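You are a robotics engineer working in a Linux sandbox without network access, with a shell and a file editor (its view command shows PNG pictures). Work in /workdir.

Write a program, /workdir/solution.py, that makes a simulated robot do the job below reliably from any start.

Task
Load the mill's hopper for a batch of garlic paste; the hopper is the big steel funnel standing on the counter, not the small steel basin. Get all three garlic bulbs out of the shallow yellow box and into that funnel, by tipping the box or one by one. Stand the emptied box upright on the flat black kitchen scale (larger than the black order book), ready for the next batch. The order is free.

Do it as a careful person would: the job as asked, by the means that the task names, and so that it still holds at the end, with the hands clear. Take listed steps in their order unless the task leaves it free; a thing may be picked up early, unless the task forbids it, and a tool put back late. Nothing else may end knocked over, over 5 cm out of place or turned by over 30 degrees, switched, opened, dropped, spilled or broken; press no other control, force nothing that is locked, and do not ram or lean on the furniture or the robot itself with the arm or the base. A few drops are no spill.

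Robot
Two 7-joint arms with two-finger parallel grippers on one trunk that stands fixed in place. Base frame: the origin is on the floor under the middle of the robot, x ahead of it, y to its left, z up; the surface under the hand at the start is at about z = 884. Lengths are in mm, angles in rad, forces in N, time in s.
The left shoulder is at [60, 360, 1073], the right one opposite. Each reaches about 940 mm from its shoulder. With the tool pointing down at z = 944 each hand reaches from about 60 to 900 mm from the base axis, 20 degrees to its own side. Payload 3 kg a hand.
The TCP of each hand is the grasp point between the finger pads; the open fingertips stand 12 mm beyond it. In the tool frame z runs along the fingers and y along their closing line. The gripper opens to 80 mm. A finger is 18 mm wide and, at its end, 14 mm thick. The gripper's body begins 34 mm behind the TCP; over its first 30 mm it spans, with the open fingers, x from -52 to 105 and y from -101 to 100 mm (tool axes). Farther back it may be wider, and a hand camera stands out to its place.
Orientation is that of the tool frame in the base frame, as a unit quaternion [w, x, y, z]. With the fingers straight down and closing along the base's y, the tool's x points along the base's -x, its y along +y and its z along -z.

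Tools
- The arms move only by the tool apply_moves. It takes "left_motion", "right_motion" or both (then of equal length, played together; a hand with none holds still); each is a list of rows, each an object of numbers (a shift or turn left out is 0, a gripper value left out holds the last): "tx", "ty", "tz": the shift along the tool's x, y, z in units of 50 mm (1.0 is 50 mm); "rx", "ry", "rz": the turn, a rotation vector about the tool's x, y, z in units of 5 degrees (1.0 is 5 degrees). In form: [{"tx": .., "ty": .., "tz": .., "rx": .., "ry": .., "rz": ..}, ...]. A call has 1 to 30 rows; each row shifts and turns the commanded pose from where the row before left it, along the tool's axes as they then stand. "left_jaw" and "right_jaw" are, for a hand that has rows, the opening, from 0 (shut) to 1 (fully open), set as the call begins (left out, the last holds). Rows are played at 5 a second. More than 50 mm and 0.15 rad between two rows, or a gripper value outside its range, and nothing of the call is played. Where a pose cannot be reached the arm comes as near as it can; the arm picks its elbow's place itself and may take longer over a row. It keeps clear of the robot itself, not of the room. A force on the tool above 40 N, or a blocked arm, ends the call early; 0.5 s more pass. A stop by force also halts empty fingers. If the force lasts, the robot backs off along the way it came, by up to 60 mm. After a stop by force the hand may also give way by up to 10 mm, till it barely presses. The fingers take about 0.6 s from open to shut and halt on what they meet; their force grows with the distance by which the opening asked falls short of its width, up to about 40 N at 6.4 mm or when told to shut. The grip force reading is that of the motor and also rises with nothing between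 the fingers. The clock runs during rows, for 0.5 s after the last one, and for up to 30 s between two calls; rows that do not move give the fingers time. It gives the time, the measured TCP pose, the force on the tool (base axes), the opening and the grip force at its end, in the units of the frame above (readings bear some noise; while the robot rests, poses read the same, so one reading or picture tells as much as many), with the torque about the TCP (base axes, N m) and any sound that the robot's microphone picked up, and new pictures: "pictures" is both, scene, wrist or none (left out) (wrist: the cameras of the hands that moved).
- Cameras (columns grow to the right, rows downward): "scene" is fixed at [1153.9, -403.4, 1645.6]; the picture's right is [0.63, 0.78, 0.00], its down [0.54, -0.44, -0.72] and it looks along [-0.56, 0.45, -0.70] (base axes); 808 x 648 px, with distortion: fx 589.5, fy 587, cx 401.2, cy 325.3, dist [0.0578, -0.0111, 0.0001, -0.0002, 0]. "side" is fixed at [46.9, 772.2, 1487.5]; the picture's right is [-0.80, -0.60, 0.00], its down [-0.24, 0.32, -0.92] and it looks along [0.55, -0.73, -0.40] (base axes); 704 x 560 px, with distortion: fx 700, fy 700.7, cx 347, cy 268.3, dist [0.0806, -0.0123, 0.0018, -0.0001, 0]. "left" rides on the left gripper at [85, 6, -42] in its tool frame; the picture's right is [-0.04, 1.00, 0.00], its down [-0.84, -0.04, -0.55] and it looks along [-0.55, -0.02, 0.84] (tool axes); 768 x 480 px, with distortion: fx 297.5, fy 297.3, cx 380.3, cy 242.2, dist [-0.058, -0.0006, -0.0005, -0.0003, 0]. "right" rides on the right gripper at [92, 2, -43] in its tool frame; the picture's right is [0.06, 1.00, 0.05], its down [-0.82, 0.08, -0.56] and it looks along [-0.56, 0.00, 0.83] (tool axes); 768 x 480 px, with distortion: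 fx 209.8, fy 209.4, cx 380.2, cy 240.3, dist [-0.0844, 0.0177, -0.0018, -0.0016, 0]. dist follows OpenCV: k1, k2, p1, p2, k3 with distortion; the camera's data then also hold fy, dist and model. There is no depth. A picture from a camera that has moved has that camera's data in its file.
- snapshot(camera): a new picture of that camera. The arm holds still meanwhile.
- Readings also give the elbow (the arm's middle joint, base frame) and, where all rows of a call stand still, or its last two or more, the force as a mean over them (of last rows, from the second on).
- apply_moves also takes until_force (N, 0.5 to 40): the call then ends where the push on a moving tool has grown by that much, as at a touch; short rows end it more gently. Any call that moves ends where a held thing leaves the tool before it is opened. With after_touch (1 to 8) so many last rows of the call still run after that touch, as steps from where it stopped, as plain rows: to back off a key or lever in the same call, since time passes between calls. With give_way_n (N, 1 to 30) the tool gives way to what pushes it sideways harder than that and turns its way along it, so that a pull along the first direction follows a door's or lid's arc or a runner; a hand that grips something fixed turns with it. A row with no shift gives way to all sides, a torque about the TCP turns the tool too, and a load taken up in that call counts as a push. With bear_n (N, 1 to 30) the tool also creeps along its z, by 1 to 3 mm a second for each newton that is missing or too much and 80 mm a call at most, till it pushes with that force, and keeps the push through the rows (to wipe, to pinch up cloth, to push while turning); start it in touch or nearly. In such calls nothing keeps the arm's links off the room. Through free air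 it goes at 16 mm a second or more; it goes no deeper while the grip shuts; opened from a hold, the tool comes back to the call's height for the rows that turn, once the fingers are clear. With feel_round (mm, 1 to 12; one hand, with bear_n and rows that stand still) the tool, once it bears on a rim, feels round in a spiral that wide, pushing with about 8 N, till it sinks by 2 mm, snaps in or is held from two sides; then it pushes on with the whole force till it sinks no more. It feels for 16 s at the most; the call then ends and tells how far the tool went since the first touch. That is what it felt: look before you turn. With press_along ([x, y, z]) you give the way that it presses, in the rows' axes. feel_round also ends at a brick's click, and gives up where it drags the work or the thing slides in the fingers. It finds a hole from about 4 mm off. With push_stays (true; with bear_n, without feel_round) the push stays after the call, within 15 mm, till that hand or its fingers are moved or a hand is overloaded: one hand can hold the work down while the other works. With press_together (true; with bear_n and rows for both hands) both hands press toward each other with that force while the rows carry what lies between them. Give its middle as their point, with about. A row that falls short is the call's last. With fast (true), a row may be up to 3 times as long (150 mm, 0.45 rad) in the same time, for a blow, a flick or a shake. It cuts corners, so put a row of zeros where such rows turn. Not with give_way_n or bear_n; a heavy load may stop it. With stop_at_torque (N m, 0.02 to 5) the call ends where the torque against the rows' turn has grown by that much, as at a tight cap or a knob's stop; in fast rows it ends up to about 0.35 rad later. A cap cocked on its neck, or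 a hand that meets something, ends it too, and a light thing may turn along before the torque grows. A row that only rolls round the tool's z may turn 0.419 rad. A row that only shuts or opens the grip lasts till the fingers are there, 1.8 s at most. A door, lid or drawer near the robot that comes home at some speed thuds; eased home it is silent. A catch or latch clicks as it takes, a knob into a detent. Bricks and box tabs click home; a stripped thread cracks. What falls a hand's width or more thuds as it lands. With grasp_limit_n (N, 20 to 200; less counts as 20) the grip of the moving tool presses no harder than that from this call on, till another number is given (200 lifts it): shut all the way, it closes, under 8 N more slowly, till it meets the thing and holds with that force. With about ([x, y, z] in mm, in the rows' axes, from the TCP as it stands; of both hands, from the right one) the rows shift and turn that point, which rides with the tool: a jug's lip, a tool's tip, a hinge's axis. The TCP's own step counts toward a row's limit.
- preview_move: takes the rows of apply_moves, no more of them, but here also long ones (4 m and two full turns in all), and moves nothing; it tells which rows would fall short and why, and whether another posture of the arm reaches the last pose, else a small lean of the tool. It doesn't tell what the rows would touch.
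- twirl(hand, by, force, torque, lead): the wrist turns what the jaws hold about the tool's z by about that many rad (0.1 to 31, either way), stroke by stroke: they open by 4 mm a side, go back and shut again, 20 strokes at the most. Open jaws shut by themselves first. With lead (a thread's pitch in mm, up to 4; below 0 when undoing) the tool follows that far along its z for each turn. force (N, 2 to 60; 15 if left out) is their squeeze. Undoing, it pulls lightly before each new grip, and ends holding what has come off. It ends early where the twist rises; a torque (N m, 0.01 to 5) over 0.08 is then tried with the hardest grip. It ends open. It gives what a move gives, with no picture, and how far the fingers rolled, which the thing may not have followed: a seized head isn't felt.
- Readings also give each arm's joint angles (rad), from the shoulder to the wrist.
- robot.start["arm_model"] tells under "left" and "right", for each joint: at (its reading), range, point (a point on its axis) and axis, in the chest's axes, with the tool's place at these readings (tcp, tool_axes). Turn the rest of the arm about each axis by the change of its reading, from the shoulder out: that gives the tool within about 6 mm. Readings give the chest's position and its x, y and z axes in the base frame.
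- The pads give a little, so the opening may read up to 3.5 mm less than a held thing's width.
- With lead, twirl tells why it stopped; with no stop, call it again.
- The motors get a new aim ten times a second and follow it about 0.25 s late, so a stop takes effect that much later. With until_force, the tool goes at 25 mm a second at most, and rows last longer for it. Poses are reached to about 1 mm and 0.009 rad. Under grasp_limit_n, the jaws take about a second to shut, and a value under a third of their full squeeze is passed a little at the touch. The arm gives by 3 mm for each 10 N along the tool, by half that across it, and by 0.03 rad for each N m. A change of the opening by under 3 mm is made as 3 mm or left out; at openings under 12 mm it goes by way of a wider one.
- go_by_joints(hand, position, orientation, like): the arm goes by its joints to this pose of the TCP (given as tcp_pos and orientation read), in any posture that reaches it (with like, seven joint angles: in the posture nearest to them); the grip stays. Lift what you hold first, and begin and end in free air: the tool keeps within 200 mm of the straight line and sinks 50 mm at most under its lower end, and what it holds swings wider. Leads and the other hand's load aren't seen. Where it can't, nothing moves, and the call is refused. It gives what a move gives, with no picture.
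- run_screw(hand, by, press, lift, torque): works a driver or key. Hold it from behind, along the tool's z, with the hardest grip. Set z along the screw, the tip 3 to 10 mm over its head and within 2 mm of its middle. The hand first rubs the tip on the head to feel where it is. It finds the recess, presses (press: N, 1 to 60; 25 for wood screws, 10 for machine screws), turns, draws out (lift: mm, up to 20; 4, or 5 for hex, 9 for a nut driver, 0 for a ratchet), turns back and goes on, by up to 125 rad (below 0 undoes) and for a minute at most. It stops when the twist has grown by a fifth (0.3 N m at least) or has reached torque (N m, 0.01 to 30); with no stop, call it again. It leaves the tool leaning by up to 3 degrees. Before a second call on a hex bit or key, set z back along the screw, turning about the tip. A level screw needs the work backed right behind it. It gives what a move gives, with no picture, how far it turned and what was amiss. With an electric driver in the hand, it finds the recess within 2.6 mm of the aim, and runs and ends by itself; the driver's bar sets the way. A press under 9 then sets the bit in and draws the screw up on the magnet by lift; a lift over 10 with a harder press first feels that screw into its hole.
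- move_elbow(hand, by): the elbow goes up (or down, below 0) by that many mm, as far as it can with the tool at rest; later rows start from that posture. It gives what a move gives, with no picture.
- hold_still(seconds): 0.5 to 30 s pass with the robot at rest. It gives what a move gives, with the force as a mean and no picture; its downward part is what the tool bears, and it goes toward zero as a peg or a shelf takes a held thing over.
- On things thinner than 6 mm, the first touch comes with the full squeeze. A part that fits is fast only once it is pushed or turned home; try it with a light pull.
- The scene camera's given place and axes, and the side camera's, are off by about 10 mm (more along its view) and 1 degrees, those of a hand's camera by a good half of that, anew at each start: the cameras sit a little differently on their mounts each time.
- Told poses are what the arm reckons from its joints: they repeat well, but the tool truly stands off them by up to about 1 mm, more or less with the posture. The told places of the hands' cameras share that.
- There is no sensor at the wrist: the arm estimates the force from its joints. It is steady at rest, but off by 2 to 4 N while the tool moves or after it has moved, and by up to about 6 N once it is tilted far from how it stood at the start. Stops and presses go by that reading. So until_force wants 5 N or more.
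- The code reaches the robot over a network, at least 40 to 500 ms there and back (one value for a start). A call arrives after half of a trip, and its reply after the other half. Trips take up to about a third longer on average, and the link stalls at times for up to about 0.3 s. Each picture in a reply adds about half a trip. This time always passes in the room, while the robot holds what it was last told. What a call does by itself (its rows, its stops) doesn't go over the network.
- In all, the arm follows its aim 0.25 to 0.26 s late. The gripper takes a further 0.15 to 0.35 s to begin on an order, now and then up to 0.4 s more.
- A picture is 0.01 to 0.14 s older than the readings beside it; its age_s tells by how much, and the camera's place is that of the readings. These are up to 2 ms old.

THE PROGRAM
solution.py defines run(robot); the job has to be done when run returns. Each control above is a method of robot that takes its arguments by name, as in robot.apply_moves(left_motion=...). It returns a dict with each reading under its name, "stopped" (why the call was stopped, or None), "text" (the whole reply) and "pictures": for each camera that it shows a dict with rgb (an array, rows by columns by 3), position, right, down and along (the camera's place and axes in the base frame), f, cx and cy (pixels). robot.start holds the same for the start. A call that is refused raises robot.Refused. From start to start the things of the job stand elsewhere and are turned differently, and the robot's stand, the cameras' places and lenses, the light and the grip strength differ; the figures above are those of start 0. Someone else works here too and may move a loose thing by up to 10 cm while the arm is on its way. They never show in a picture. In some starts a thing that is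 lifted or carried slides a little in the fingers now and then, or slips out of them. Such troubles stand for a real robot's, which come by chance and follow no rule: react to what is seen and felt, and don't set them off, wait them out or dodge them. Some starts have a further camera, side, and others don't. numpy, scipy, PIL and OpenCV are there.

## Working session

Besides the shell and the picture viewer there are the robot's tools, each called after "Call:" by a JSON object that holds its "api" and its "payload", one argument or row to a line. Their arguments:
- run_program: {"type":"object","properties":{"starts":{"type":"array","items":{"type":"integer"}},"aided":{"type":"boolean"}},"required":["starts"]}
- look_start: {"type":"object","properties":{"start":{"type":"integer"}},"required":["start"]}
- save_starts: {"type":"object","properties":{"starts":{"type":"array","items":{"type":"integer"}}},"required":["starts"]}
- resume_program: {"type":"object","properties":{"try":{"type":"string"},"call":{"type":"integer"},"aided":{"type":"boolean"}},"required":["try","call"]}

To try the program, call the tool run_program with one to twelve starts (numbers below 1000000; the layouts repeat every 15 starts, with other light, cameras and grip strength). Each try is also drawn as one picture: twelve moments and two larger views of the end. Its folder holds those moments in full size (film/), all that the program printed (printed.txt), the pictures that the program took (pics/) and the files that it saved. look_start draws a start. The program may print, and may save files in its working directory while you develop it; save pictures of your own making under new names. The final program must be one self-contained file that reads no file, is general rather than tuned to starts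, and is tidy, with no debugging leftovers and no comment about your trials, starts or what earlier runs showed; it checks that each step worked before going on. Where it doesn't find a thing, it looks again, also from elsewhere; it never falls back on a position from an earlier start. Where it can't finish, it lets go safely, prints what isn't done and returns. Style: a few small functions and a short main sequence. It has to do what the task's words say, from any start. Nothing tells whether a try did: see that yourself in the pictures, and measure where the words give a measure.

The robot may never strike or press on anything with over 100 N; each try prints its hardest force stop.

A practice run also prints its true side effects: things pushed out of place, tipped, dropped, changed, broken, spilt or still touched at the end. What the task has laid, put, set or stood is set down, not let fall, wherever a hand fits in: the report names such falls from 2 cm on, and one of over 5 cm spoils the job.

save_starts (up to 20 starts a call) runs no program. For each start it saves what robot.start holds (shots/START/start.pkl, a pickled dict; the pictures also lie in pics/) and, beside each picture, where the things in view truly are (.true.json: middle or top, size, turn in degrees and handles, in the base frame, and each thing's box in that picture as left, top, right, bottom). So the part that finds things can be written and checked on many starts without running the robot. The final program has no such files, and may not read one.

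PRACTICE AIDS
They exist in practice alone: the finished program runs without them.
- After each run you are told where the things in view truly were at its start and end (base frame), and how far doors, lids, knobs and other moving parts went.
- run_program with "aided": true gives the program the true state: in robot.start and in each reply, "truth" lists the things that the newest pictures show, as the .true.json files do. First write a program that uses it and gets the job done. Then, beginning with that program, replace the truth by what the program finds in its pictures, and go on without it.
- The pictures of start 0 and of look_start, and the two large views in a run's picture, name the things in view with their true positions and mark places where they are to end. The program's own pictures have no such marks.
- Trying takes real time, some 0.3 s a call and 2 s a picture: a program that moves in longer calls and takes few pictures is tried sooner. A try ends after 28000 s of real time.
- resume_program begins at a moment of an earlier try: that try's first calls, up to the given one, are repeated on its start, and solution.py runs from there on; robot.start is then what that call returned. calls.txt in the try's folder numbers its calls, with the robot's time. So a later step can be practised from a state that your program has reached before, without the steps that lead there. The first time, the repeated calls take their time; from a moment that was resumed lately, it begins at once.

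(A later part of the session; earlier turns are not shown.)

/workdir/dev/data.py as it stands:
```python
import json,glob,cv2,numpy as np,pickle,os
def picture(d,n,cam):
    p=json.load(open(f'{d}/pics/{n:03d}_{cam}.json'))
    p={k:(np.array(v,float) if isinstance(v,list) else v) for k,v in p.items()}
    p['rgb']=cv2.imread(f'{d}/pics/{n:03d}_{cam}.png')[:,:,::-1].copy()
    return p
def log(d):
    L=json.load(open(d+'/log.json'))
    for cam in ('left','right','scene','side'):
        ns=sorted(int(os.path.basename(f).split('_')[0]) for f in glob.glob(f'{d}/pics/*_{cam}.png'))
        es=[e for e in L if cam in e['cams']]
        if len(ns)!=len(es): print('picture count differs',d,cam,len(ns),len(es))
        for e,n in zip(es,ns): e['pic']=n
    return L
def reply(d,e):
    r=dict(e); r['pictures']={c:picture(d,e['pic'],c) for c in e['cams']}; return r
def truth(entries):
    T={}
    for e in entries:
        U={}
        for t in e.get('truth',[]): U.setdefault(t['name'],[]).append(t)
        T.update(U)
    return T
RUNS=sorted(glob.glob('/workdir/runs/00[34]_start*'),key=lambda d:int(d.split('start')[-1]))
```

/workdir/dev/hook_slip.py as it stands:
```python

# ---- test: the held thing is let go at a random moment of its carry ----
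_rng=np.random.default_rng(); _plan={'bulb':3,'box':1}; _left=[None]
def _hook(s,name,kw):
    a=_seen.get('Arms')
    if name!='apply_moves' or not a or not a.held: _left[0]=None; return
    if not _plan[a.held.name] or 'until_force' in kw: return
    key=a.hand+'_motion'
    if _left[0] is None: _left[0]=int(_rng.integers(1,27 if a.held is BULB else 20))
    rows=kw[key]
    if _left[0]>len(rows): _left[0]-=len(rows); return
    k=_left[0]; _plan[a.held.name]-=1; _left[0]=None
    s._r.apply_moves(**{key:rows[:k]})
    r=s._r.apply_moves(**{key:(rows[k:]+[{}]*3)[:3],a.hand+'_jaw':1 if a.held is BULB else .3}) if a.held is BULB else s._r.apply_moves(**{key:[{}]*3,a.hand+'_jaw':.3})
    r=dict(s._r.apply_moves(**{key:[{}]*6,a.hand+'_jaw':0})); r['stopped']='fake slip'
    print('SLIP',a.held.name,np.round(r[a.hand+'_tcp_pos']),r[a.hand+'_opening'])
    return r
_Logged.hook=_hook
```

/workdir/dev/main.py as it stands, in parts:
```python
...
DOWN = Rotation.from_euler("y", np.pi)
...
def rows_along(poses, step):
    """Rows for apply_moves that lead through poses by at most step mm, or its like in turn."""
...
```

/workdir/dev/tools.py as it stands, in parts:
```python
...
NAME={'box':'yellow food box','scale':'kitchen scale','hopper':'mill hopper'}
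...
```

Call:
{"api": "run_program", "payload": {
  "starts": [1,4,7,11],
  "aided": true
}}

```text
start 1: the program ran to its end; ended at 382 s after 235 calls; force stops 0; side effects: none; picture: runs/010_start1/film.png
truly, at the start (base frame, mm): garlic bulb middle [774.0, -183.0, 914.0], turned -76.0 degrees; mill hopper middle [734.0, 168.0, 940.0], turned -101.0 degrees; garlic bulb middle [739.0, -48.0, 914.0], turned -76.0 degrees; garlic bulb middle [756.0, -116.0, 914.0], turned -76.0 degrees; yellow food box middle [756.0, -116.0, 899.0], turned 14.0 degrees; kitchen scale middle [501.0, -70.0, 893.0], turned -30.0 degrees; ballpoint pen middle [533.0, 148.0, 889.0], turned -14.0 degrees; ballpoint pen middle [522.0, 351.0, 889.0], turned 0.0 degrees; ballpoint pen middle [534.0, 395.0, 889.0], turned 5.0 degrees; kitchen scale tare button middle [507.0, -172.0, 903.0], slid to -0.0 (shut 0.0, open 2.0); dish cloth middle [465.0, -401.0, 902.0], its own corners [[364.0, -352.0, 885.0], [434.0, -399.0, 885.0], [505.0, -394.0, 885.0], [481.0, -311.0, 885.0]], 27% lying open; order book cover middle [567.0, 461.0, 893.0], turned to -0.0 degrees (shut 0.0, open 170.0); order book middle [567.0, 461.0, 888.0], turned -87.0 degrees; tissue box middle [397.0, 471.0, 928.0], turned -88.0 degrees
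truly, at the end (base frame, mm): garlic bulb middle [746.0, 175.0, 916.0], turned -34.0 degrees; mill hopper middle [734.0, 167.0, 940.0], turned -101.0 degrees; garlic bulb middle [708.0, 176.0, 959.0], turned -49.0 degrees; garlic bulb middle [765.0, 149.0, 957.0], turned -6.0 degrees; yellow food box middle [508.0, -58.0, 917.0], turned 60.0 degrees; kitchen scale middle [501.0, -70.0, 893.0], turned -30.0 degrees; tissue box middle [397.0, 471.0, 928.0], turned -88.0 degrees; dish cloth middle [371.0, -575.0, 901.0], its own corners [[386.0, -474.0, 894.0], [401.0, -592.0, 885.0], [327.0, -684.0, 885.0], [316.0, -472.0, 885.0]], 34% lying open; tissue box middle [413.0, 607.0, 928.0], turned -89.0 degrees; dish cloth middle [465.0, -401.0, 902.0], its own corners [[364.0, -352.0, 885.0], [434.0, -399.0, 885.0], [505.0, -394.0, 885.0], [481.0, -311.0, 885.0]], 27% lying open; ballpoint pen middle [534.0, 395.0, 889.0], turned 5.0 degrees; payment notice middle [344.0, 750.0, 932.0], turned -90.0 degrees; ballpoint pen middle [522.0, 351.0, 889.0], turned 0.0 degrees; order book cover middle [567.0, 461.0, 893.0], turned to -0.0 degrees (shut 0.0, open 170.0); order book middle [567.0, 461.0, 888.0], turned -87.0 degrees; kitchen scale tare button middle [507.0, -172.0, 903.0], slid to -0.0 (shut 0.0, open 2.0)
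truly, parts that move: kitchen scale tare button slides from 0 (shut) to 2 (open) mm: -0 at the start, -0 to -0 on the way, -0 at the end; order book cover turns from 0 (shut) to 170 (open) degrees: -0 at the start, -0 to -0 on the way, -0 at the end
SLIP bulb [ 447.  -22. 1011.] 0.0
Trouble: fake slip
SLIP bulb [ 500.   15. 1072.] 0.0
Trouble: fake slip
SLIP bulb [ 734.  167. 1073.] 0.0
Trouble: fake slip
Done.

start 4: the program ran to its end; ended at 523 s after 279 calls; force stops 0; side effects: scale was pushed out of place; picture: runs/010_start4/film.png
truly, at the start (base frame, mm): garlic bulb middle [774.0, -159.0, 909.0], turned -82.0 degrees; mill hopper middle [745.0, 324.0, 935.0], turned -91.0 degrees; garlic bulb middle [754.0, -20.0, 909.0], turned -82.0 degrees; garlic bulb middle [764.0, -89.0, 909.0], turned -82.0 degrees; yellow food box middle [764.0, -89.0, 895.0], turned 8.0 degrees; kitchen scale middle [463.0, -68.0, 889.0], turned -3.0 degrees; ballpoint pen middle [572.0, 130.0, 885.0], turned -84.0 degrees; ballpoint pen middle [515.0, 370.0, 885.0], turned 1.0 degrees; ballpoint pen middle [527.0, 415.0, 885.0], turned 6.0 degrees; kitchen scale tare button middle [513.0, -157.0, 899.0], slid to -0.0 (shut 0.0, open 2.0); order book cover middle [558.0, 481.0, 888.0], turned to -0.0 degrees (shut 0.0, open 170.0); order book middle [558.0, 481.0, 884.0], turned -86.0 degrees
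truly, at the end (base frame, mm): garlic bulb middle [774.0, 317.0, 933.0], turned 35.0 degrees; mill hopper middle [747.0, 324.0, 935.0], turned -92.0 degrees; garlic bulb middle [740.0, 325.0, 910.0], turned -11.0 degrees; garlic bulb middle [721.0, 327.0, 947.0], turned -67.0 degrees; yellow food box middle [434.0, 12.0, 913.0], turned 76.0 degrees; kitchen scale middle [433.0, 1.0, 889.0], turned -14.0 degrees; tissue box middle [388.0, 488.0, 924.0], turned -87.0 degrees; dish cloth middle [380.0, -558.0, 897.0], its own corners [[393.0, -457.0, 890.0], [410.0, -575.0, 880.0], [338.0, -668.0, 880.0], [323.0, -456.0, 880.0]], 34% lying open; tissue box middle [402.0, 625.0, 924.0], turned -88.0 degrees; dish cloth middle [471.0, -382.0, 898.0], its own corners [[369.0, -335.0, 880.0], [439.0, -381.0, 880.0], [511.0, -374.0, 880.0], [485.0, -293.0, 880.0]], 27% lying open; ballpoint pen middle [527.0, 415.0, 885.0], turned 6.0 degrees; ballpoint pen middle [515.0, 370.0, 885.0], turned 1.0 degrees; order book cover middle [558.0, 481.0, 888.0], turned to -0.0 degrees (shut 0.0, open 170.0); order book middle [558.0, 481.0, 884.0], turned -86.0 degrees; payment notice middle [330.0, 766.0, 928.0], turned -89.0 degrees
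truly, parts that move: kitchen scale tare button slides from 0 (shut) to 2 (open) mm: -0 at the start, -0 to -0 on the way, -0 at the end; order book cover turns from 0 (shut) to 170 (open) degrees: -0 at the start, -0 to -0 on the way, -0 at the end
SLIP box [522. -77. 948.] 0.0
Trouble: fake slip
SLIP bulb [ 560.  178. 1069.] 0.0
Trouble: fake slip
SLIP bulb [ 767.  323. 1068.] 0.0
Trouble: fake slip
SLIP bulb [ 610.  201. 1068.] 0.0
Trouble: fake slip
Done.

start 7: the program ran to its end; ended at 595 s after 366 calls; force stops 0; side effects: none; picture: runs/010_start7/film.png
truly, at the start (base frame, mm): garlic bulb middle [827.0, -118.0, 906.0], turned -96.0 degrees; mill hopper middle [758.0, 223.0, 932.0], turned -74.0 degrees; garlic bulb middle [841.0, 22.0, 906.0], turned -96.0 degrees; garlic bulb middle [834.0, -48.0, 906.0], turned -96.0 degrees; yellow food box middle [834.0, -48.0, 892.0], turned -6.0 degrees; kitchen scale middle [518.0, -95.0, 885.0], turned -86.0 degrees; kitchen scale tare button middle [437.0, -156.0, 895.0], slid to -0.0 (shut 0.0, open 2.0); ballpoint pen middle [564.0, 149.0, 881.0], turned -57.0 degrees
truly, at the end (base frame, mm): garlic bulb middle [726.0, 229.0, 952.0], turned -32.0 degrees; mill hopper middle [758.0, 223.0, 932.0], turned -74.0 degrees; garlic bulb middle [744.0, 223.0, 898.0], turned 109.0 degrees; garlic bulb middle [785.0, 223.0, 931.0], turned -77.0 degrees; yellow food box middle [534.0, -88.0, 910.0], turned 4.0 degrees; kitchen scale middle [518.0, -95.0, 885.0], turned -86.0 degrees; tissue box middle [380.0, 485.0, 920.0], turned -80.0 degrees; tissue box middle [375.0, 622.0, 920.0], turned -81.0 degrees; dish cloth middle [511.0, -552.0, 893.0], its own corners [[510.0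, -451.0, 887.0], [544.0, -565.0, 877.0], [484.0, -667.0, 877.0], [441.0, -459.0, 877.0]], 34% lying open; ballpoint pen middle [527.0, 431.0, 881.0], turned 13.0 degrees; ballpoint pen middle [522.0, 385.0, 881.0], turned 8.0 degrees; order book cover middle [549.0, 501.0, 885.0], turned to -0.0 degrees (shut 0.0, open 170.0); payment notice middle [285.0, 753.0, 925.0], turned -82.0 degrees; order book middle [549.0, 501.0, 880.0], turned -79.0 degrees; dish cloth middle [578.0, -366.0, 894.0], its own corners [[470.0, -333.0, 877.0], [546.0, -369.0, 877.0], [616.0, -353.0, 877.0], [580.0, -275.0, 877.0]], 27% lying open; kitchen scale tare button middle [437.0, -156.0, 895.0], slid to -0.0 (shut 0.0, open 2.0)
truly, parts that move: kitchen scale tare button slides from 0 (shut) to 2 (open) mm: -0 at the start, -0 to -0 on the way, -0 at the end; order book cover turns from 0 (shut) to 170 (open) degrees: -0 at the start, -0 to -0 on the way, -0 at the end
Trouble: stopped in row 4 (right hand): the held thing left the tool; the commanded pose is now the measured one
SLIP box [761. -41. 925.] 0.0
Trouble: fake slip
Trouble: stopped in row 5 (right hand): the held thing left the tool; the commanded pose is now the measured one
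SLIP bulb [ 570.   17. 1067.] 0.0
Trouble: fake slip
SLIP bulb [ 757.  225. 1067.] 0.0
Trouble: fake slip
SLIP bulb [ 533. -160. 1068.] 1.2
Trouble: fake slip
Done.

start 11: the program ran to its end; ended at 521 s after 279 calls; force stops 0; side effects: none; picture: runs/010_start11/film.png
truly, at the start (base frame, mm): garlic bulb middle [478.0, 148.0, 917.0], turned 84.0 degrees; mill hopper middle [515.0, -150.0, 943.0], turned 91.0 degrees; garlic bulb middle [465.0, 8.0, 917.0], turned 84.0 degrees; garlic bulb middle [472.0, 78.0, 917.0], turned 84.0 degrees; yellow food box middle [472.0, 78.0, 903.0], turned 174.0 degrees; kitchen scale middle [770.0, 134.0, 896.0], turned -11.0 degrees; ballpoint pen middle [684.0, -100.0, 892.0], turned 124.0 degrees
truly, at the end (base frame, mm): mill hopper middle [515.0, -150.0, 943.0], turned 91.0 degrees; garlic bulb middle [491.0, -133.0, 965.0], turned 132.0 degrees; garlic bulb middle [527.0, -171.0, 957.0], turned 101.0 degrees; yellow food box middle [772.0, 146.0, 921.0], turned -101.0 degrees; kitchen scale middle [770.0, 134.0, 896.0], turned -11.0 degrees; mug middle [427.0, 477.0, 944.0], turned 112.0 degrees; steel basin middle [599.0, -676.0, 918.0], turned 94.0 degrees
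truly, parts that move: kitchen scale tare button slides from 0 (shut) to 2 (open) mm: -0 at the start, -0 to -0 on the way, -0 at the end; order book cover turns from 0 (shut) to 170 (open) degrees: -0 at the start, -0 to -0 on the way, -0 at the end; top counter drawer slides from 0 (shut) to 460 (open) mm: 0 at the start, 0 to 0 on the way, 0 at the end
SLIP bulb [ 514. -148. 1075.] 0.0
Trouble: fake slip
SLIP bulb [ 477.   59. 1077.] 0.0
Trouble: fake slip
SLIP bulb [ 502.  -42. 1076.] 0.0
Trouble: fake slip
SLIP box [593. 108. 957.] 0.0
Trouble: fake slip
Done.
```

```bash
cd /workdir/dev && cat > tl.py <<'E'
from tools import *
d=sys.argv[1]; a,b=int(sys.argv[2]),int(sys.argv[3]); L=log(d); prev={}
for i,e in enumerate(L[:b]):
    ch=[]
    for t in e.get('truth',[]):
        if t['name'] in NAME.values():
            k=(t['centre'],t['yaw'],t['foot_top_z'])
            if k!=prev.get(t['name']): ch.append((t['name'][-5:],*k))
            prev[t['name']]=k
    if i<a: continue
    h=[k[:-7] for k in e['kw'] if k.endswith('motion')]
    if h:
        h=h[0]; print(i,'/'.join(e['where'][-5:-1]),h[0],e['kw'][h+'_motion'],np.array(e[h+'_tcp_pos']),np.array(e[h+'_contact_force']),e[h+'_opening'],e[h+'_gripper_force'],(e['stopped'] or '')[:70],*ch)
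    elif ch: print(i,e['cams'],e['pic'],*ch)
E
python tl.py ../runs/010_start4 28 100 | grep -v survey; echo; python tl.py ../runs/010_start7 28 165 | grep -v survey
```

```text
28 place_box/approach/travel/move r 16 [ 693.1 -101.  1068.3] [ 0.7 -0.5 -1.5] 30.4 0.0 
32 work/place_box/approach/move r 4 [691.4 -99.8 971.4] [-0.5 -0.8  0.3] 30.4 0.1 
36 work/place_box/approach/move r 2 [ 690.9 -101.1  940.9] [-0.7 -1.8  0.3] 30.4 0.1 
37 work/place_box/approach/lower r 10 [ 691.3 -101.2  906. ] [ 0.5 -1.4 -0.5] 30.4 0.0 
38 run/work/place_box/grip r 6 [ 691.3 -101.3  906.2] [ 0.4 -1.1 -0.1] 2.4 36.0  ('d box', [763.0, -89.0, 895.0], 8.0, [880.0, 911.0])
39 work/place_box/travel/move r 26 [522.3 -76.6 948.3] [ 0.6 -2.  -1.9] 0.0 28.0 fake slip ('d box', [566.0, 7.0, 909.0], 60.0, [880.0, 938.0]) ('scale', [433.0, 1.0, 889.0], -14.0, [880.0, 898.0])
40 run/run/put_back/release r 4 [522.3 -76.6 948.3] [ 0.5 -1.9 -1.9] 24.8 0.0 
41 run/put_back/release/move r 2 [522.4 -75.8 973.6] [0.4 0.4 0.4] 24.8 0.1 
42 put_back/release/travel/move r 5 [ 523.1  -75.4 1068.4] [-1.   0.1 -0.1] 24.8 0.1 
43 use/visit/travel/move r 16 [ 289.2 -469.4 1113.3] [-0.4 -1.2 -1.4] 24.8 0.1 
54 use/visit/travel/move l 13 [ 289.7  468.8 1113.9] [ 0.5  0.2 -1. ] 80.1 0.0 
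70 place_box/approach/travel/move r 15 [ 557.2  -71.5 1069.3] [ 0.6 -0.8  0.5] 30.1 0.0 
74 work/place_box/approach/move r 3 [556.7 -72.4 984.1] [ 0.6 -0.1  0.4] 30.1 0.1 
78 work/place_box/approach/move r 2 [556.6 -72.4 954.1] [-0.7 -0.8  0.1] 30.1 0.0 
79 work/place_box/approach/lower r 10 [555.3 -71.8 918.9] [-0.5  0.2  0.9] 30.1 0.0 
80 run/work/place_box/grip r 6 [555.3 -71.9 918.8] [-0.5 -0.9  0.7] 2.4 35.4  ('d box', [566.0, 7.0, 909.0], 60.0, [881.0, 938.0])
81 work/place_box/travel/move r 10 [434.    0.8 949.3] [-1.3 -0.6 -3.8] 2.4 35.8  ('d box', [423.0, 79.0, 940.0], 75.0, [911.0, 969.0])
84 ['side'] 104 ('d box', [423.0, 79.0, 940.0], 75.0, [912.0, 969.0])
85 work/place_box/travel/move r 6 [446.1 -67.5 948.5] [-1.   0.3 -3.8] 2.4 36.2  ('d box', [435.0, 11.0, 939.0], 76.0, [911.0, 966.0])
86 run/work/place_box/lower r 11 [446.2 -67.  929.1] [-1.3 -2.2 -3.3] 2.4 36.1 stopped in row 8 (right hand): the force on the tool changed by as muc ('d box', [435.0, 12.0, 920.0], 76.0, [896.0, 943.0])
87 run/work/place_box/release r 4 [446.5 -66.9 929. ] [-1.6 -1.3 -1.6] 24.5 0.0  ('d box', [434.0, 12.0, 913.0], 76.0, [898.0, 929.0])
88 work/place_box/release/move r 2 [446.3 -67.  954.4] [-1.3 -1.1 -0.4] 24.5 0.1 
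89 place_box/release/travel/move r 5 [ 445.5  -67.1 1068.3] [ 0.9 -1.3 -0.9] 24.5 0.1 
90 place_box/inspect_box/travel/move r 28 [ 446.6    8.  1068.7] [-1.2 -0.9 -2.1] 24.5 0.0 
94 use/visit/travel/move r 15 [ 289.4 -470.3 1113.7] [ 0.5 -0.2 -0.1] 24.5 0.0 
95 load_bulb/approach/travel/move l 14 [ 371.    31.8 1068.2] [ 0.4  0.  -2. ] 72.1 0.0 
99 work/load_bulb/approach/move l 3 [376.6  30.8 991.2] [-0.6 -0.4 -0.7] 72.1 0.1 

28 place_box/approach/travel/move r 18 [ 763.3  -41.4 1066.3] [ 0.4  0.7 -0.9] 30.4 0.1 
32 work/place_box/approach/move r 4 [761.6 -41.8 969.7] [ 0.3 -2.1 -0.4] 30.4 0.0 
36 work/place_box/approach/move r 2 [761.5 -41.1 939.8] [ 0.4 -0.8 -0.7] 30.4 0.1 
37 work/place_box/approach/lower r 10 [761.5 -40.2 904.7] [ 1.1 -0.6 -0.5] 30.4 0.0 
38 run/work/place_box/grip r 6 [761.5 -40.2 904.7] [ 1.6 -0.1 -0.9] 2.7 31.1 
39 work/place_box/travel/move r 15 [734.8 -47.5 948.1] [ 0.6 -0.9  0.4] 0.0 22.3 stopped in row 4 (right hand): the held thing left the tool; the comma ('d box', [834.0, -49.0, 892.0], -6.0, [876.0, 907.0])
40 run/run/put_back/release r 4 [734.9 -47.3 948.1] [ 0.5 -1.   0.4] 25.0 0.0 
41 run/put_back/release/move r 2 [734.8 -47.5 973.6] [-0.2  0.  -0.7] 25.0 0.1 
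42 put_back/release/travel/move r 5 [ 735.1  -47.  1067.2] [ 0.  -0.7  0. ] 25.0 0.1 
43 use/visit/travel/move r 17 [ 290.4 -470.6 1111.8] [ 0.4 -1.6  0.4] 25.0 0.1 
54 use/visit/travel/move l 13 [ 291.1  470.3 1112.5] [-0.3 -0.1  0. ] 80.0 0.1 
70 place_box/approach/travel/move r 17 [ 761.   -41.6 1067.7] [ 0.9 -0.9  0.5] 30.0 0.0 
74 work/place_box/approach/move r 4 [761.  -41.6 967.9] [-0.3 -0.5 -1. ] 30.0 0.1 
78 work/place_box/approach/move r 2 [760.7 -43.2 938.5] [ 0.5  0.4 -0.7] 30.0 0.0 
79 work/place_box/approach/lower r 10 [761.1 -41.9 903.8] [-0.8 -1.   0. ] 30.0 0.0 
80 run/work/place_box/grip r 6 [761.1 -41.8 903.9] [-1.  -1.5  1.3] 2.7 30.8 
81 work/place_box/travel/move r 15 [760.9 -41.3 925.1] [-0.2 -0.2  0. ] 0.0 24.0 fake slip ('d box', [834.0, -50.0, 892.0], -6.0, [876.0, 907.0])
82 run/run/put_back/release r 4 [760.9 -41.3 925.1] [-0.2 -0.3  0. ] 25.0 0.1 
83 run/put_back/release/move r 2 [761.  -41.9 949.9] [ 0.5 -0.5 -0.4] 25.0 0.1 
84 put_back/release/travel/move r 5 [ 760.9  -41.9 1067.9] [-0.7 -0.5  0.5] 25.0 0.0 
85 use/visit/travel/move r 17 [ 292.1 -470.8 1113.4] [ 0.3 -0.5 -0.1] 25.0 0.0 
96 use/visit/travel/move l 12 [ 291.4  470.9 1113.5] [-0.3  1.1 -1.1] 80.0 0.0 
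112 place_box/approach/travel/move r 17 [ 759.9  -40.3 1067.8] [0.9 0.  0.2] 30.0 0.1 
116 work/place_box/approach/move r 4 [761.7 -42.4 966.8] [-0.7 -0.7  0. ] 30.0 0.2 
120 work/place_box/approach/move r 2 [761.4 -42.3 938.2] [ 0.6 -1.  -1. ] 30.0 0.0 
121 work/place_box/approach/lower r 10 [761.6 -43.8 903.1] [ 0.3 -0.5  0.5] 30.0 0.3 
122 run/work/place_box/grip r 6 [761.6 -43.8 903.3] [ 0.1 -0.6  1.3] 2.7 31.2  ('d box', [835.0, -50.0, 892.0], -6.0, [876.0, 907.0])
123 work/place_box/travel/move r 16 [728.6 -49.  948.3] [ 0.8  0.3 -0.7] 0.0 24.2 stopped in row 5 (right hand): the held thing left the tool; the comma ('d box', [832.0, -49.0, 892.0], -4.0, [876.0, 907.0])
124 run/run/put_back/release r 4 [728.6 -49.2 948.3] [-0.2 -0.6 -0.2] 25.0 0.0 
125 run/put_back/release/move r 2 [728.5 -50.  973.3] [-0.3 -1.  -1.8] 25.0 0.2 
126 put_back/release/travel/move r 5 [ 728.4  -49.6 1067.5] [ 0.4 -0.4 -0.8] 25.0 0.1 
127 use/visit/travel/move r 16 [ 290.8 -470.3 1111.9] [-0.3  0.  -1.1] 25.0 0.2 
138 use/visit/travel/move l 13 [ 289.9  470.2 1114.1] [-0.1  0.7 -0.8] 80.0 0.1 
154 place_box/approach/travel/move r 18 [ 759.8  -44.7 1064.9] [ 0.   0.3 -0.5] 30.0 0.0 
158 work/place_box/approach/move r 4 [759.6 -43.3 968.9] [ 0.  -0.5  0.4] 30.0 0.1 
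162 work/place_box/approach/move r 2 [759.8 -44.5 937.9] [ 0.1 -0.8 -0.4] 30.0 0.1 
163 work/place_box/approach/lower r 10 [759.9 -44.5 902.5] [ 0.1 -0.7 -0.6] 30.0 0.1 
164 run/work/place_box/grip r 6 [759.9 -44.5 902.5] [ 0.1 -1.1 -0.5] 2.7 31.5  ('d box', [834.0, -49.0, 892.0], -4.0, [876.0, 907.0])
```

```bash
cd /workdir && sed -n 36,46p runs/010_start4/calls.txt | cut -c1-300; cd dev; python tl.py ../runs/008_start6 37 44; python - <<'E'
from tools import *
# sag of the box while held
for d in sorted(glob.glob('../runs/00[789]*')+glob.glob('../runs/010*')):
    L=log(d); out=[]
    for e in L:
        if e.get('belief') and e['belief']['held']=='box' and e['call']=='apply_moves' and not e['stopped']:
            h=[k[:-7] for k in e['kw'] if k.endswith('motion')][0]
            for t in e['truth']:
                if t['name']=='yellow food box': out.append(int(t['foot_top_z'][0]-e[h+'_tcp_pos'][2]+27))
    print(d[-11:],out[:12])
E
```

```text
36 76.2 s apply_moves
37 78.9 s apply_moves
38 81.6 s apply_moves
39 86.2 s apply_moves
40 87.9 s apply_moves
41 90.2 s apply_moves
42 92.1 s apply_moves
43 93.3 s apply_moves
44 95.0 s apply_moves
45 98.9 s apply_moves
46 102.4 s apply_moves
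37 work/place_box/approach/lower r 10 [ 764.6 -130.6  899.2] [-0.7 -0.1 -1. ] 30.5 0.0 
38 run/work/place_box/grip r 6 [ 764.6 -130.6  899.3] [-0.6 -0.6 -0.8] 2.7 25.0  ('d box', [834.0, -154.0, 888.0], -18.0, [872.0, 904.0])
39 work/place_box/travel/move r 18 [ 627.9 -137.7  942.6] [ 0.2 -0.4 -0.3] 0.0 17.3 stopped in row 9 (right hand): the held thing left the tool; the comma ('d box', [733.0, -147.0, 888.0], -9.0, [872.0, 903.0]) ('scale', [497.0, -146.0, 882.0], -78.0, [872.0, 891.0])
40 run/run/put_back/release r 4 [ 628.  -138.   942.6] [1.2 0.3 0.3] 25.1 0.1  ('scale', [485.0, -183.0, 881.0], -74.0, [872.0, 890.0])
41 run/put_back/release/move r 2 [ 627.7 -137.9  967.5] [-0.3  1.6 -1.2] 25.1 0.0 
42 put_back/release/travel/move r 5 [ 628.1 -137.6 1062.9] [-0.4  0.  -0.4] 25.1 0.1 
43 use/visit/travel/move r 13 [ 289.8 -469.5 1107.4] [0.  1.5 0.1] 25.1 0.1 
/007_start0 [0]
/007_start3 [0]
/008_start1 [-1]
008_start10 [1]
008_start11 [-1]
008_start12 [-1]
008_start13 [-4]
/008_start2 [-4]
/008_start4 [-3]
/008_start5 [-3]
/008_start6 [-14]
/008_start7 [-4]
/008_start8 [0]
/008_start9 [-4]
/009_start0 [-1, 0, -1, 0, -1, 0, -1, -1]
009_start13 [-6, -3, -4, -5, -4, -5, -2, -3]
009_start14 [-4, -3, -4, -4, -4, -4, -2, -3]
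/009_start2 [-2, -2, -1, -5, -6, -4, -2, -3]
/009_start3 [-3, -11, -6, -11, -3, -2, -1, -2]
/009_start9 [-1, 0, 0, -2, -1, -2, -1, -2]
/010_start1 [-24, -24]
010_start11 [2, 1]
/010_start4 [-11, -10]
/010_start7 [-9, -10]
```

```bash
cd /workdir/dev; python tl.py ../runs/010_start1 37 50; cat > ../solution.py <<'E'
import numpy as np
E
cat main.py >> ../solution.py; cat >> ../solution.py <<'E'
def run(robot):
    r=robot.snapshot(camera='scene'); r=robot.apply_moves(right_motion=[{}],pictures='both')
    robot.start=r
    axes = Rotation.from_quat(np.roll(r["right_orientation"], -1))
    p=np.r_[r["right_tcp_pos"], (axes * DOWN.inv()).as_euler("ZXY")]
    a=p.copy(); a[2]=949; b=np.r_[463,-68,949,p[3]+1.37,p[4:]]
    rows=rows_along([p,a,b],22)
    for i in range(0,len(rows),2):
        r=robot.apply_moves(right_motion=rows[i:i+2])
        print(r['time_s'],r['right_tcp_pos'],r['stopped'],[(t['centre'],t['yaw'],t['foot_top_z']) for t in r['truth'] if t['name'] in('yellow food box','kitchen scale')])
E
```

```text
37 work/place_box/approach/lower r 10 [ 685.7 -132.7  910.3] [-2.4 -0.7  1.7] 29.9 0.0 
38 run/work/place_box/grip r 6 [ 685.7 -132.6  910.3] [-2.  -0.6  1.8] 2.6 29.0  ('d box', [757.0, -115.0, 899.0], 14.0, [884.0, 915.0])
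39 work/place_box/travel/move r 17 [500.6 -70.9 951.5] [-0.6 -1.8 -0.6] 2.3 29.4  ('d box', [537.0, -9.0, 923.0], 60.0, [900.0, 946.0])
40 ['right'] 48 ('d box', [537.0, -9.0, 924.0], 60.0, [901.0, 946.0])
41 ['scene'] 49 ('d box', [537.0, -9.0, 923.0], 60.0, [901.0, 946.0])
43 work/place_box/travel/move r 5 [ 469.8 -120.7  953. ] [-0.3  1.4 -2. ] 2.3 28.5  ('d box', [507.0, -59.0, 924.0], 60.0, [902.0, 946.0])
44 run/work/place_box/lower r 11 [ 469.7 -120.9  940.2] [-0.6 -0.3  1.8] 2.1 28.9 stopped in row 5 (right hand): the force on the tool changed by as muc ('d box', [507.0, -58.0, 917.0], 60.0, [902.0, 933.0])
45 run/work/place_box/release r 4 [ 469.7 -120.9  940.2] [-0.1 -0.4  0.9] 25.2 0.1 
46 work/place_box/release/move r 2 [ 469.2 -120.7  965. ] [-2.   0.   0.2] 25.2 0.1 
47 place_box/release/travel/move r 5 [ 468.6 -120.5 1072.9] [-1.2  0.9 -1. ] 25.2 0.1 
48 place_box/inspect_box/travel/move r 28 [ 514.5  -64.  1072.5] [ 0.1 -1.8  1. ] 25.2 0.1 
```

Call:
{"api": "resume_program", "payload": {
  "try": "runs/010_start4",
  "call": 38,
  "aided": true
}}

```text
start 4: the program ran to its end; ended at 98 s after 15 calls; force stops 0; side effects: yellow box is still touched; picture: runs/011_start4/film.png
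truly, at the start (base frame, mm): garlic bulb middle [774.0, -159.0, 909.0], turned -82.0 degrees; mill hopper middle [745.0, 324.0, 935.0], turned -91.0 degrees; garlic bulb middle [754.0, -20.0, 909.0], turned -82.0 degrees; garlic bulb middle [764.0, -89.0, 909.0], turned -82.0 degrees; yellow food box middle [764.0, -89.0, 895.0], turned 8.0 degrees; kitchen scale middle [463.0, -68.0, 889.0], turned -3.0 degrees; ballpoint pen middle [572.0, 130.0, 885.0], turned -84.0 degrees; ballpoint pen middle [515.0, 370.0, 885.0], turned 1.0 degrees; ballpoint pen middle [527.0, 415.0, 885.0], turned 6.0 degrees; kitchen scale tare button middle [513.0, -157.0, 899.0], slid to -0.0 (shut 0.0, open 2.0); order book cover middle [558.0, 481.0, 888.0], turned to -0.0 degrees (shut 0.0, open 170.0); order book middle [558.0, 481.0, 884.0], turned -86.0 degrees
truly, at the end (base frame, mm): garlic bulb middle [537.0, 2.0, 950.0], turned -4.0 degrees; mill hopper middle [745.0, 324.0, 935.0], turned -91.0 degrees; garlic bulb middle [397.0, 10.0, 951.0], turned -3.0 degrees; garlic bulb middle [467.0, 6.0, 950.0], turned -3.0 degrees; yellow food box middle [466.0, 5.0, 936.0], turned 87.0 degrees; kitchen scale middle [463.0, -68.0, 889.0], turned -3.0 degrees; kitchen scale tare button middle [513.0, -157.0, 899.0], slid to -0.0 (shut 0.0, open 2.0); tissue box middle [388.0, 488.0, 924.0], turned -87.0 degrees; ballpoint pen middle [572.0, 130.0, 885.0], turned -84.0 degrees; tissue box middle [402.0, 625.0, 924.0], turned -88.0 degrees; dish cloth middle [471.0, -382.0, 898.0], its own corners [[369.0, -335.0, 880.0], [439.0, -381.0, 880.0], [511.0, -374.0, 880.0], [485.0, -293.0, 880.0]], 27% lying open; ballpoint pen middle [527.0, 415.0, 885.0], turned 6.0 degrees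; ballpoint pen middle [515.0, 370.0, 885.0], turned 1.0 degrees; order book cover middle [558.0, 481.0, 888.0], turned to -0.0 degrees (shut 0.0, open 170.0); order book middle [558.0, 481.0, 884.0], turned -86.0 degrees; payment notice middle [330.0, 766.0, 928.0], turned -89.0 degrees
truly, parts that move: kitchen scale tare button slides from 0 (shut) to 2 (open) mm: -0 at the start, -0 to -0 on the way, -0 at the end; order book cover turns from 0 (shut) to 170 (open) degrees: -0 at the start, -0 to -0 on the way, -0 at the end
84.3 [691.0, -101.1, 948.0] None [([763.0, -89.0, 936.0], 8.0, [920.0, 953.0]), ([463.0, -68.0, 889.0], -3.0, [880.0, 898.0])]
85.5 [671.4, -98.0, 948.1] None [([742.0, -78.0, 936.0], 15.0, [918.0, 953.0]), ([463.0, -68.0, 889.0], -3.0, [880.0, 898.0])]
86.7 [650.8, -95.0, 948.3] None [([718.0, -67.0, 936.0], 22.0, [919.0, 953.0]), ([463.0, -68.0, 889.0], -3.0, [880.0, 898.0])]
88.0 [631.4, -91.8, 947.7] None [([695.0, -56.0, 936.0], 29.0, [919.0, 952.0]), ([463.0, -68.0, 889.0], -3.0, [880.0, 898.0])]
89.1 [611.5, -90.0, 948.4] None [([670.0, -46.0, 936.0], 36.0, [919.0, 953.0]), ([463.0, -68.0, 889.0], -3.0, [880.0, 898.0])]
90.2 [591.5, -86.1, 948.4] None [([645.0, -36.0, 936.0], 43.0, [918.0, 953.0]), ([463.0, -68.0, 889.0], -3.0, [880.0, 898.0])]
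91.3 [572.5, -83.8, 948.6] None [([619.0, -27.0, 936.0], 49.0, [919.0, 953.0]), ([463.0, -68.0, 889.0], -3.0, [880.0, 898.0])]
92.4 [552.1, -80.7, 948.3] None [([592.0, -20.0, 936.0], 56.0, [919.0, 953.0]), ([463.0, -68.0, 889.0], -3.0, [880.0, 898.0])]
93.6 [532.4, -77.8, 948.1] None [([565.0, -12.0, 935.0], 63.0, [918.0, 952.0]), ([463.0, -68.0, 889.0], -3.0, [880.0, 898.0])]
94.8 [512.1, -75.3, 948.2] None [([536.0, -6.0, 936.0], 70.0, [919.0, 953.0]), ([463.0, -68.0, 889.0], -3.0, [880.0, 898.0])]
95.9 [492.5, -72.6, 948.3] None [([508.0, -1.0, 936.0], 77.0, [920.0, 953.0]), ([463.0, -68.0, 889.0], -3.0, [880.0, 898.0])]
97.0 [472.6, -69.0, 948.5] None [([480.0, 4.0, 936.0], 83.0, [919.0, 953.0]), ([463.0, -68.0, 889.0], -3.0, [880.0, 898.0])]
98.2 [462.9, -68.2, 948.2] None [([466.0, 5.0, 936.0], 87.0, [919.0, 953.0]), ([463.0, -68.0, 889.0], -3.0, [880.0, 898.0])]
```

```bash
cd /workdir; cat > solution.py <<'E'
def run(robot):
    S=lambda r:print(r['time_s'],r['right_tcp_pos'],r['right_opening'],[(t['centre'],t['yaw'],t['foot_top_z']) for t in r['truth'] if t['name'] in('yellow food box','kitchen scale')])
    S(robot.start)
    S(robot.apply_moves(right_motion=[{}],pictures='both'))
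    S(robot.apply_moves(right_motion=[{}]*3,right_jaw=.3))
    S(robot.apply_moves(right_motion=[{}]*6,right_jaw=0))
E
```

```text
(no output)
```

Call:
{"api": "resume_program", "payload": {
  "try": "runs/010_start4",
  "call": 39,
  "aided": true
}}

```text
start 4: the program ran to its end; ended at 91 s after 3 calls; force stops 0; side effects: scale was pushed out of place; the hand isn't clear of yellow box; picture: runs/012_start4/film.png
truly, at the start (base frame, mm): garlic bulb middle [774.0, -159.0, 909.0], turned -82.0 degrees; mill hopper middle [745.0, 324.0, 935.0], turned -91.0 degrees; garlic bulb middle [754.0, -20.0, 909.0], turned -82.0 degrees; garlic bulb middle [764.0, -89.0, 909.0], turned -82.0 degrees; yellow food box middle [764.0, -89.0, 895.0], turned 8.0 degrees; kitchen scale middle [463.0, -68.0, 889.0], turned -3.0 degrees; ballpoint pen middle [572.0, 130.0, 885.0], turned -84.0 degrees; ballpoint pen middle [515.0, 370.0, 885.0], turned 1.0 degrees; ballpoint pen middle [527.0, 415.0, 885.0], turned 6.0 degrees; kitchen scale tare button middle [513.0, -157.0, 899.0], slid to -0.0 (shut 0.0, open 2.0); order book cover middle [558.0, 481.0, 888.0], turned to -0.0 degrees (shut 0.0, open 170.0); order book middle [558.0, 481.0, 884.0], turned -86.0 degrees
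truly, at the end (base frame, mm): garlic bulb middle [640.0, -34.0, 915.0], turned -29.0 degrees; mill hopper middle [745.0, 324.0, 935.0], turned -91.0 degrees; garlic bulb middle [520.0, 34.0, 928.0], turned -30.0 degrees; garlic bulb middle [579.0, 0.0, 922.0], turned -29.0 degrees; yellow food box middle [575.0, 0.0, 908.0], turned 61.0 degrees; kitchen scale middle [434.0, 1.0, 889.0], turned -14.0 degrees; kitchen scale tare button middle [467.0, -95.0, 899.0], slid to -0.0 (shut 0.0, open 2.0); ballpoint pen middle [572.0, 130.0, 885.0], turned -84.0 degrees; tissue box middle [388.0, 488.0, 924.0], turned -87.0 degrees; tissue box middle [402.0, 625.0, 924.0], turned -88.0 degrees; dish cloth middle [471.0, -382.0, 898.0], its own corners [[369.0, -335.0, 880.0], [439.0, -381.0, 880.0], [511.0, -374.0, 880.0], [485.0, -293.0, 880.0]], 27% lying open; ballpoint pen middle [527.0, 415.0, 885.0], turned 6.0 degrees; ballpoint pen middle [515.0, 370.0, 885.0], turned 1.0 degrees; order book cover middle [558.0, 481.0, 888.0], turned to -0.0 degrees (shut 0.0, open 170.0); order book middle [558.0, 481.0, 884.0], turned -86.0 degrees; mug middle [731.0, -385.0, 936.0], turned -47.0 degrees
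truly, parts that move: kitchen scale tare button slides from 0 (shut) to 2 (open) mm: -0 at the start, -0 to -0 on the way, -0 at the end; order book cover turns from 0 (shut) to 170 (open) degrees: -0 at the start, -0 to -0 on the way, -0 at the end
86.2 [522.7, -76.7, 948.1] 2.4 [([551.0, -9.0, 936.0], 66.0, [918.0, 953.0]), ([463.0, -68.0, 889.0], -3.0, [880.0, 898.0])]
87.1 [522.8, -76.6, 948.0] 2.4 [([551.0, -9.0, 936.0], 66.0, [918.0, 953.0]), ([463.0, -68.0, 889.0], -3.0, [880.0, 898.0])]
89.0 [522.8, -76.6, 948.1] 23.4 [([575.0, 0.0, 908.0], 61.0, [880.0, 936.0]), ([434.0, 1.0, 889.0], -14.0, [880.0, 898.0])]
91.3 [522.7, -76.5, 948.0] 0.0 [([575.0, 0.0, 908.0], 61.0, [880.0, 936.0]), ([434.0, 1.0, 889.0], -14.0, [880.0, 898.0])]
```

```bash
cd /workdir/dev; python - <<'E'
from tools import *
for d in sorted(glob.glob('../runs/00[789]*')+glob.glob('../runs/010*')):
    L=log(d); T=truth(L[:28])
    e=[e for e in L if 'grip' in e['where'] and 'place_box' in e['where']][0]
    h=[k[:-7] for k in e['kw'] if k.endswith('motion')][0]
    b=T['yellow food box'][0]; g=T['garlic bulb']
    print(d[-11:],b['size'],g[0]['size'],'bulb top over rim',[x['foot_top_z'][1]-b['foot_top_z'][1] for x in g],'tcp under rim',round(b['foot_top_z'][1]-e[h+'_tcp_pos'][2],1),e[h+'_gripper_force'])
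E
```

```text
/007_start0 [150.0, 220.0, 31.0] [56.0, 56.0, 51.0] bulb top over rim [25.0, 25.0, 25.0] tcp under rim 5.7 39.7
/007_start3 [150.0, 220.0, 31.0] [56.0, 56.0, 51.0] bulb top over rim [25.0, 25.0, 25.0] tcp under rim 5.2 26.2
/008_start1 [150.0, 220.0, 31.0] [56.0, 56.0, 51.0] bulb top over rim [24.0, 24.0, 24.0] tcp under rim 5.5 28.8
008_start10 [150.0, 220.0, 31.0] [56.0, 56.0, 51.0] bulb top over rim [24.0, 24.0, 24.0] tcp under rim 5.0 44.2
008_start11 [150.0, 220.0, 31.0] [56.0, 56.0, 51.0] bulb top over rim [25.0, 25.0, 25.0] tcp under rim 3.8 36.7
008_start12 [150.0, 220.0, 31.0] [56.0, 56.0, 51.0] bulb top over rim [25.0, 25.0, 25.0] tcp under rim 4.7 39.1
008_start13 [150.0, 220.0, 31.0] [56.0, 56.0, 51.0] bulb top over rim [25.0, 25.0, 25.0] tcp under rim 1.7 34.1
/008_start2 [150.0, 220.0, 31.0] [56.0, 56.0, 51.0] bulb top over rim [25.0, 25.0, 25.0] tcp under rim 2.5 29.9
/008_start4 [150.0, 220.0, 31.0] [56.0, 56.0, 51.0] bulb top over rim [24.0, 24.0, 24.0] tcp under rim 3.9 36.1
/008_start5 [150.0, 220.0, 31.0] [56.0, 56.0, 51.0] bulb top over rim [25.0, 25.0, 25.0] tcp under rim 1.8 23.1
/008_start6 [150.0, 220.0, 31.0] [56.0, 56.0, 51.0] bulb top over rim [25.0, 25.0, 25.0] tcp under rim 3.7 25.0
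/008_start7 [150.0, 220.0, 31.0] [56.0, 56.0, 51.0] bulb top over rim [24.0, 24.0, 24.0] tcp under rim 1.1 30.4
/008_start8 [150.0, 220.0, 31.0] [56.0, 56.0, 51.0] bulb top over rim [24.0, 24.0, 24.0] tcp under rim 5.9 21.9
/008_start9 [150.0, 220.0, 31.0] [56.0, 56.0, 51.0] bulb top over rim [24.0, 24.0, 24.0] tcp under rim 5.3 32.2
/009_start0 [150.0, 220.0, 31.0] [56.0, 56.0, 51.0] bulb top over rim [25.0, 25.0, 25.0] tcp under rim 5.2 39.6
009_start13 [150.0, 220.0, 31.0] [56.0, 56.0, 51.0] bulb top over rim [25.0, 25.0, 25.0] tcp under rim 2.3 33.8
009_start14 [150.0, 220.0, 31.0] [56.0, 56.0, 51.0] bulb top over rim [24.0, 24.0, 24.0] tcp under rim 2.3 35.6
/009_start2 [150.0, 220.0, 31.0] [56.0, 56.0, 51.0] bulb top over rim [25.0, 25.0, 25.0] tcp under rim 3.5 30.2
/009_start3 [150.0, 220.0, 31.0] [56.0, 56.0, 51.0] bulb top over rim [25.0, 25.0, 25.0] tcp under rim 4.0 26.0
/009_start9 [150.0, 220.0, 31.0] [56.0, 56.0, 51.0] bulb top over rim [24.0, 24.0, 24.0] tcp under rim 5.3 32.3
/010_start1 [150.0, 220.0, 31.0] [56.0, 56.0, 51.0] bulb top over rim [24.0, 24.0, 24.0] tcp under rim 4.7 29.0
010_start11 [150.0, 220.0, 31.0] [56.0, 56.0, 51.0] bulb top over rim [25.0, 25.0, 25.0] tcp under rim 5.1 36.9
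/010_start4 [150.0, 220.0, 31.0] [56.0, 56.0, 51.0] bulb top over rim [24.0, 24.0, 24.0] tcp under rim 4.8 36.0
/010_start7 [150.0, 220.0, 31.0] [56.0, 56.0, 51.0] bulb top over rim [24.0, 24.0, 24.0] tcp under rim 2.3 31.1
```

Call:
{"api": "save_starts", "payload": {
  "starts": [105,1005,30000,450000,999990,108,1008,30003,450003,999993]
}}

```text
shots/105: start.pkl, pics/000_scene.true.json, pics/000_right.true.json, pics/000_left.true.json, pics/000_side.true.json
shots/1005: start.pkl, pics/000_scene.true.json, pics/000_right.true.json, pics/000_left.true.json, pics/000_side.true.json
shots/30000: start.pkl, pics/000_scene.true.json, pics/000_right.true.json, pics/000_left.true.json, pics/000_side.true.json
shots/450000: start.pkl, pics/000_scene.true.json, pics/000_right.true.json, pics/000_left.true.json, pics/000_side.true.json
shots/999990: start.pkl, pics/000_scene.true.json, pics/000_right.true.json, pics/000_left.true.json, pics/000_side.true.json
shots/108: start.pkl, pics/000_scene.true.json, pics/000_right.true.json, pics/000_left.true.json, pics/000_side.true.json
shots/1008: start.pkl, pics/000_scene.true.json, pics/000_right.true.json, pics/000_left.true.json, pics/000_side.true.json
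shots/30003: start.pkl, pics/000_scene.true.json, pics/000_right.true.json, pics/000_left.true.json, pics/000_side.true.json
shots/450003: start.pkl, pics/000_scene.true.json, pics/000_right.true.json, pics/000_left.true.json, pics/000_side.true.json
shots/999993: start.pkl, pics/000_scene.true.json, pics/000_right.true.json, pics/000_left.true.json, pics/000_side.true.json
```

```bash
cd /workdir; python - <<'E'
import json,glob
for s in [0,15,105,1005,30000,450000,999990,3,18,108,1008,30003,450003,999993]:
    T={}
    fs=glob.glob(f'shots/{s}/**/*.true.json',recursive=True)
    for f in fs:
        j=json.load(open(f)); j=j if isinstance(j,list) else j.get('things',j)
        for t in j: T[t['name']]=t
    print(s,len(fs),*[(n[-5:],T[n]['centre'],T[n]['size'],T[n]['yaw']) for n in ('yellow food box','kitchen scale','mill hopper','garlic bulb') if n in T],T.get('mug',{}).get('centre'))
E
```

```text
0 4 ('d box', [815.0, -111.0, 900.0], [150.0, 220.0, 31.0], -3.0) ('scale', [499.0, -88.0, 893.0], [170.0, 220.0, 18.0], 101.0) ('opper', [775.0, 333.0, 940.0], [170.0, 162.0, 111.0], -166.0) (' bulb', [815.0, -111.0, 914.0], [56.0, 56.0, 51.0], -93.0) None
15 4 ('d box', [815.0, -111.0, 900.0], [150.0, 220.0, 31.0], -3.0) ('scale', [499.0, -88.0, 893.0], [170.0, 220.0, 18.0], 101.0) ('opper', [775.0, 333.0, 940.0], [170.0, 162.0, 111.0], -166.0) (' bulb', [815.0, -111.0, 914.0], [56.0, 56.0, 51.0], -93.0) [761.0, -429.0, 940.0]
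105 4 ('d box', [815.0, -111.0, 900.0], [150.0, 220.0, 31.0], -3.0) ('scale', [499.0, -88.0, 893.0], [170.0, 220.0, 18.0], 101.0) ('opper', [775.0, 333.0, 940.0], [170.0, 162.0, 111.0], -166.0) (' bulb', [815.0, -111.0, 914.0], [56.0, 56.0, 51.0], -93.0) None
1005 4 ('d box', [815.0, -111.0, 900.0], [150.0, 220.0, 31.0], -3.0) ('scale', [499.0, -88.0, 893.0], [170.0, 220.0, 18.0], 101.0) ('opper', [775.0, 333.0, 940.0], [170.0, 162.0, 111.0], -166.0) (' bulb', [815.0, -111.0, 914.0], [56.0, 56.0, 51.0], -93.0) [761.0, -429.0, 940.0]
30000 4 ('d box', [815.0, -111.0, 900.0], [150.0, 220.0, 31.0], -3.0) ('scale', [499.0, -88.0, 893.0], [170.0, 220.0, 18.0], 101.0) ('opper', [775.0, 333.0, 940.0], [170.0, 162.0, 111.0], -166.0) (' bulb', [815.0, -111.0, 914.0], [56.0, 56.0, 51.0], -93.0) [761.0, -429.0, 940.0]
450000 4 ('d box', [815.0, -111.0, 900.0], [150.0, 220.0, 31.0], -3.0) ('scale', [499.0, -88.0, 893.0], [170.0, 220.0, 18.0], 101.0) ('opper', [775.0, 333.0, 940.0], [170.0, 162.0, 111.0], -166.0) (' bulb', [815.0, -111.0, 914.0], [56.0, 56.0, 51.0], -93.0) [760.0, -429.0, 940.0]
999990 4 ('d box', [815.0, -111.0, 900.0], [150.0, 220.0, 31.0], -3.0) ('scale', [499.0, -88.0, 893.0], [170.0, 220.0, 18.0], 101.0) ('opper', [775.0, 333.0, 940.0], [170.0, 162.0, 111.0], -166.0) (' bulb', [815.0, -111.0, 914.0], [56.0, 56.0, 51.0], -93.0) None
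3 4 ('d box', [529.0, 67.0, 892.0], [150.0, 220.0, 31.0], -179.0) ('scale', [813.0, 91.0, 885.0], [170.0, 220.0, 18.0], -129.0) ('opper', [546.0, -182.0, 932.0], [170.0, 162.0, 111.0], 92.0) (' bulb', [529.0, 67.0, 906.0], [56.0, 56.0, 51.0], 91.0) None
18 4 ('d box', [529.0, 67.0, 892.0], [150.0, 220.0, 31.0], -179.0) ('scale', [813.0, 91.0, 885.0], [170.0, 220.0, 18.0], -129.0) ('opper', [546.0, -182.0, 932.0], [170.0, 162.0, 111.0], 92.0) (' bulb', [529.0, 67.0, 906.0], [56.0, 56.0, 51.0], 91.0) [616.0, 378.0, 932.0]
108 4 ('d box', [529.0, 67.0, 892.0], [150.0, 220.0, 31.0], -179.0) ('scale', [813.0, 91.0, 885.0], [170.0, 220.0, 18.0], -129.0) ('opper', [546.0, -182.0, 932.0], [170.0, 162.0, 111.0], 92.0) (' bulb', [529.0, 67.0, 906.0], [56.0, 56.0, 51.0], 91.0) None
1008 4 ('d box', [529.0, 67.0, 892.0], [150.0, 220.0, 31.0], -179.0) ('scale', [813.0, 91.0, 885.0], [170.0, 220.0, 18.0], -129.0) ('opper', [546.0, -182.0, 932.0], [170.0, 162.0, 111.0], 92.0) (' bulb', [529.0, 67.0, 906.0], [56.0, 56.0, 51.0], 91.0) [616.0, 378.0, 932.0]
30003 4 ('d box', [529.0, 68.0, 892.0], [150.0, 220.0, 31.0], -179.0) ('scale', [813.0, 91.0, 885.0], [170.0, 220.0, 18.0], -129.0) ('opper', [546.0, -182.0, 932.0], [170.0, 162.0, 111.0], 92.0) (' bulb', [529.0, 68.0, 906.0], [56.0, 56.0, 51.0], 91.0) None
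450003 4 ('d box', [529.0, 67.0, 892.0], [150.0, 220.0, 31.0], -179.0) ('scale', [813.0, 91.0, 885.0], [170.0, 220.0, 18.0], -129.0) ('opper', [546.0, -182.0, 932.0], [170.0, 162.0, 111.0], 92.0) (' bulb', [529.0, 67.0, 906.0], [56.0, 56.0, 51.0], 91.0) None
999993 4 ('d box', [529.0, 67.0, 892.0], [150.0, 220.0, 31.0], -179.0) ('scale', [813.0, 91.0, 885.0], [170.0, 220.0, 18.0], -129.0) ('opper', [546.0, -182.0, 932.0], [170.0, 162.0, 111.0], 92.0) (' bulb', [529.0, 67.0, 906.0], [56.0, 56.0, 51.0], 91.0) [616.0, 378.0, 932.0]
```

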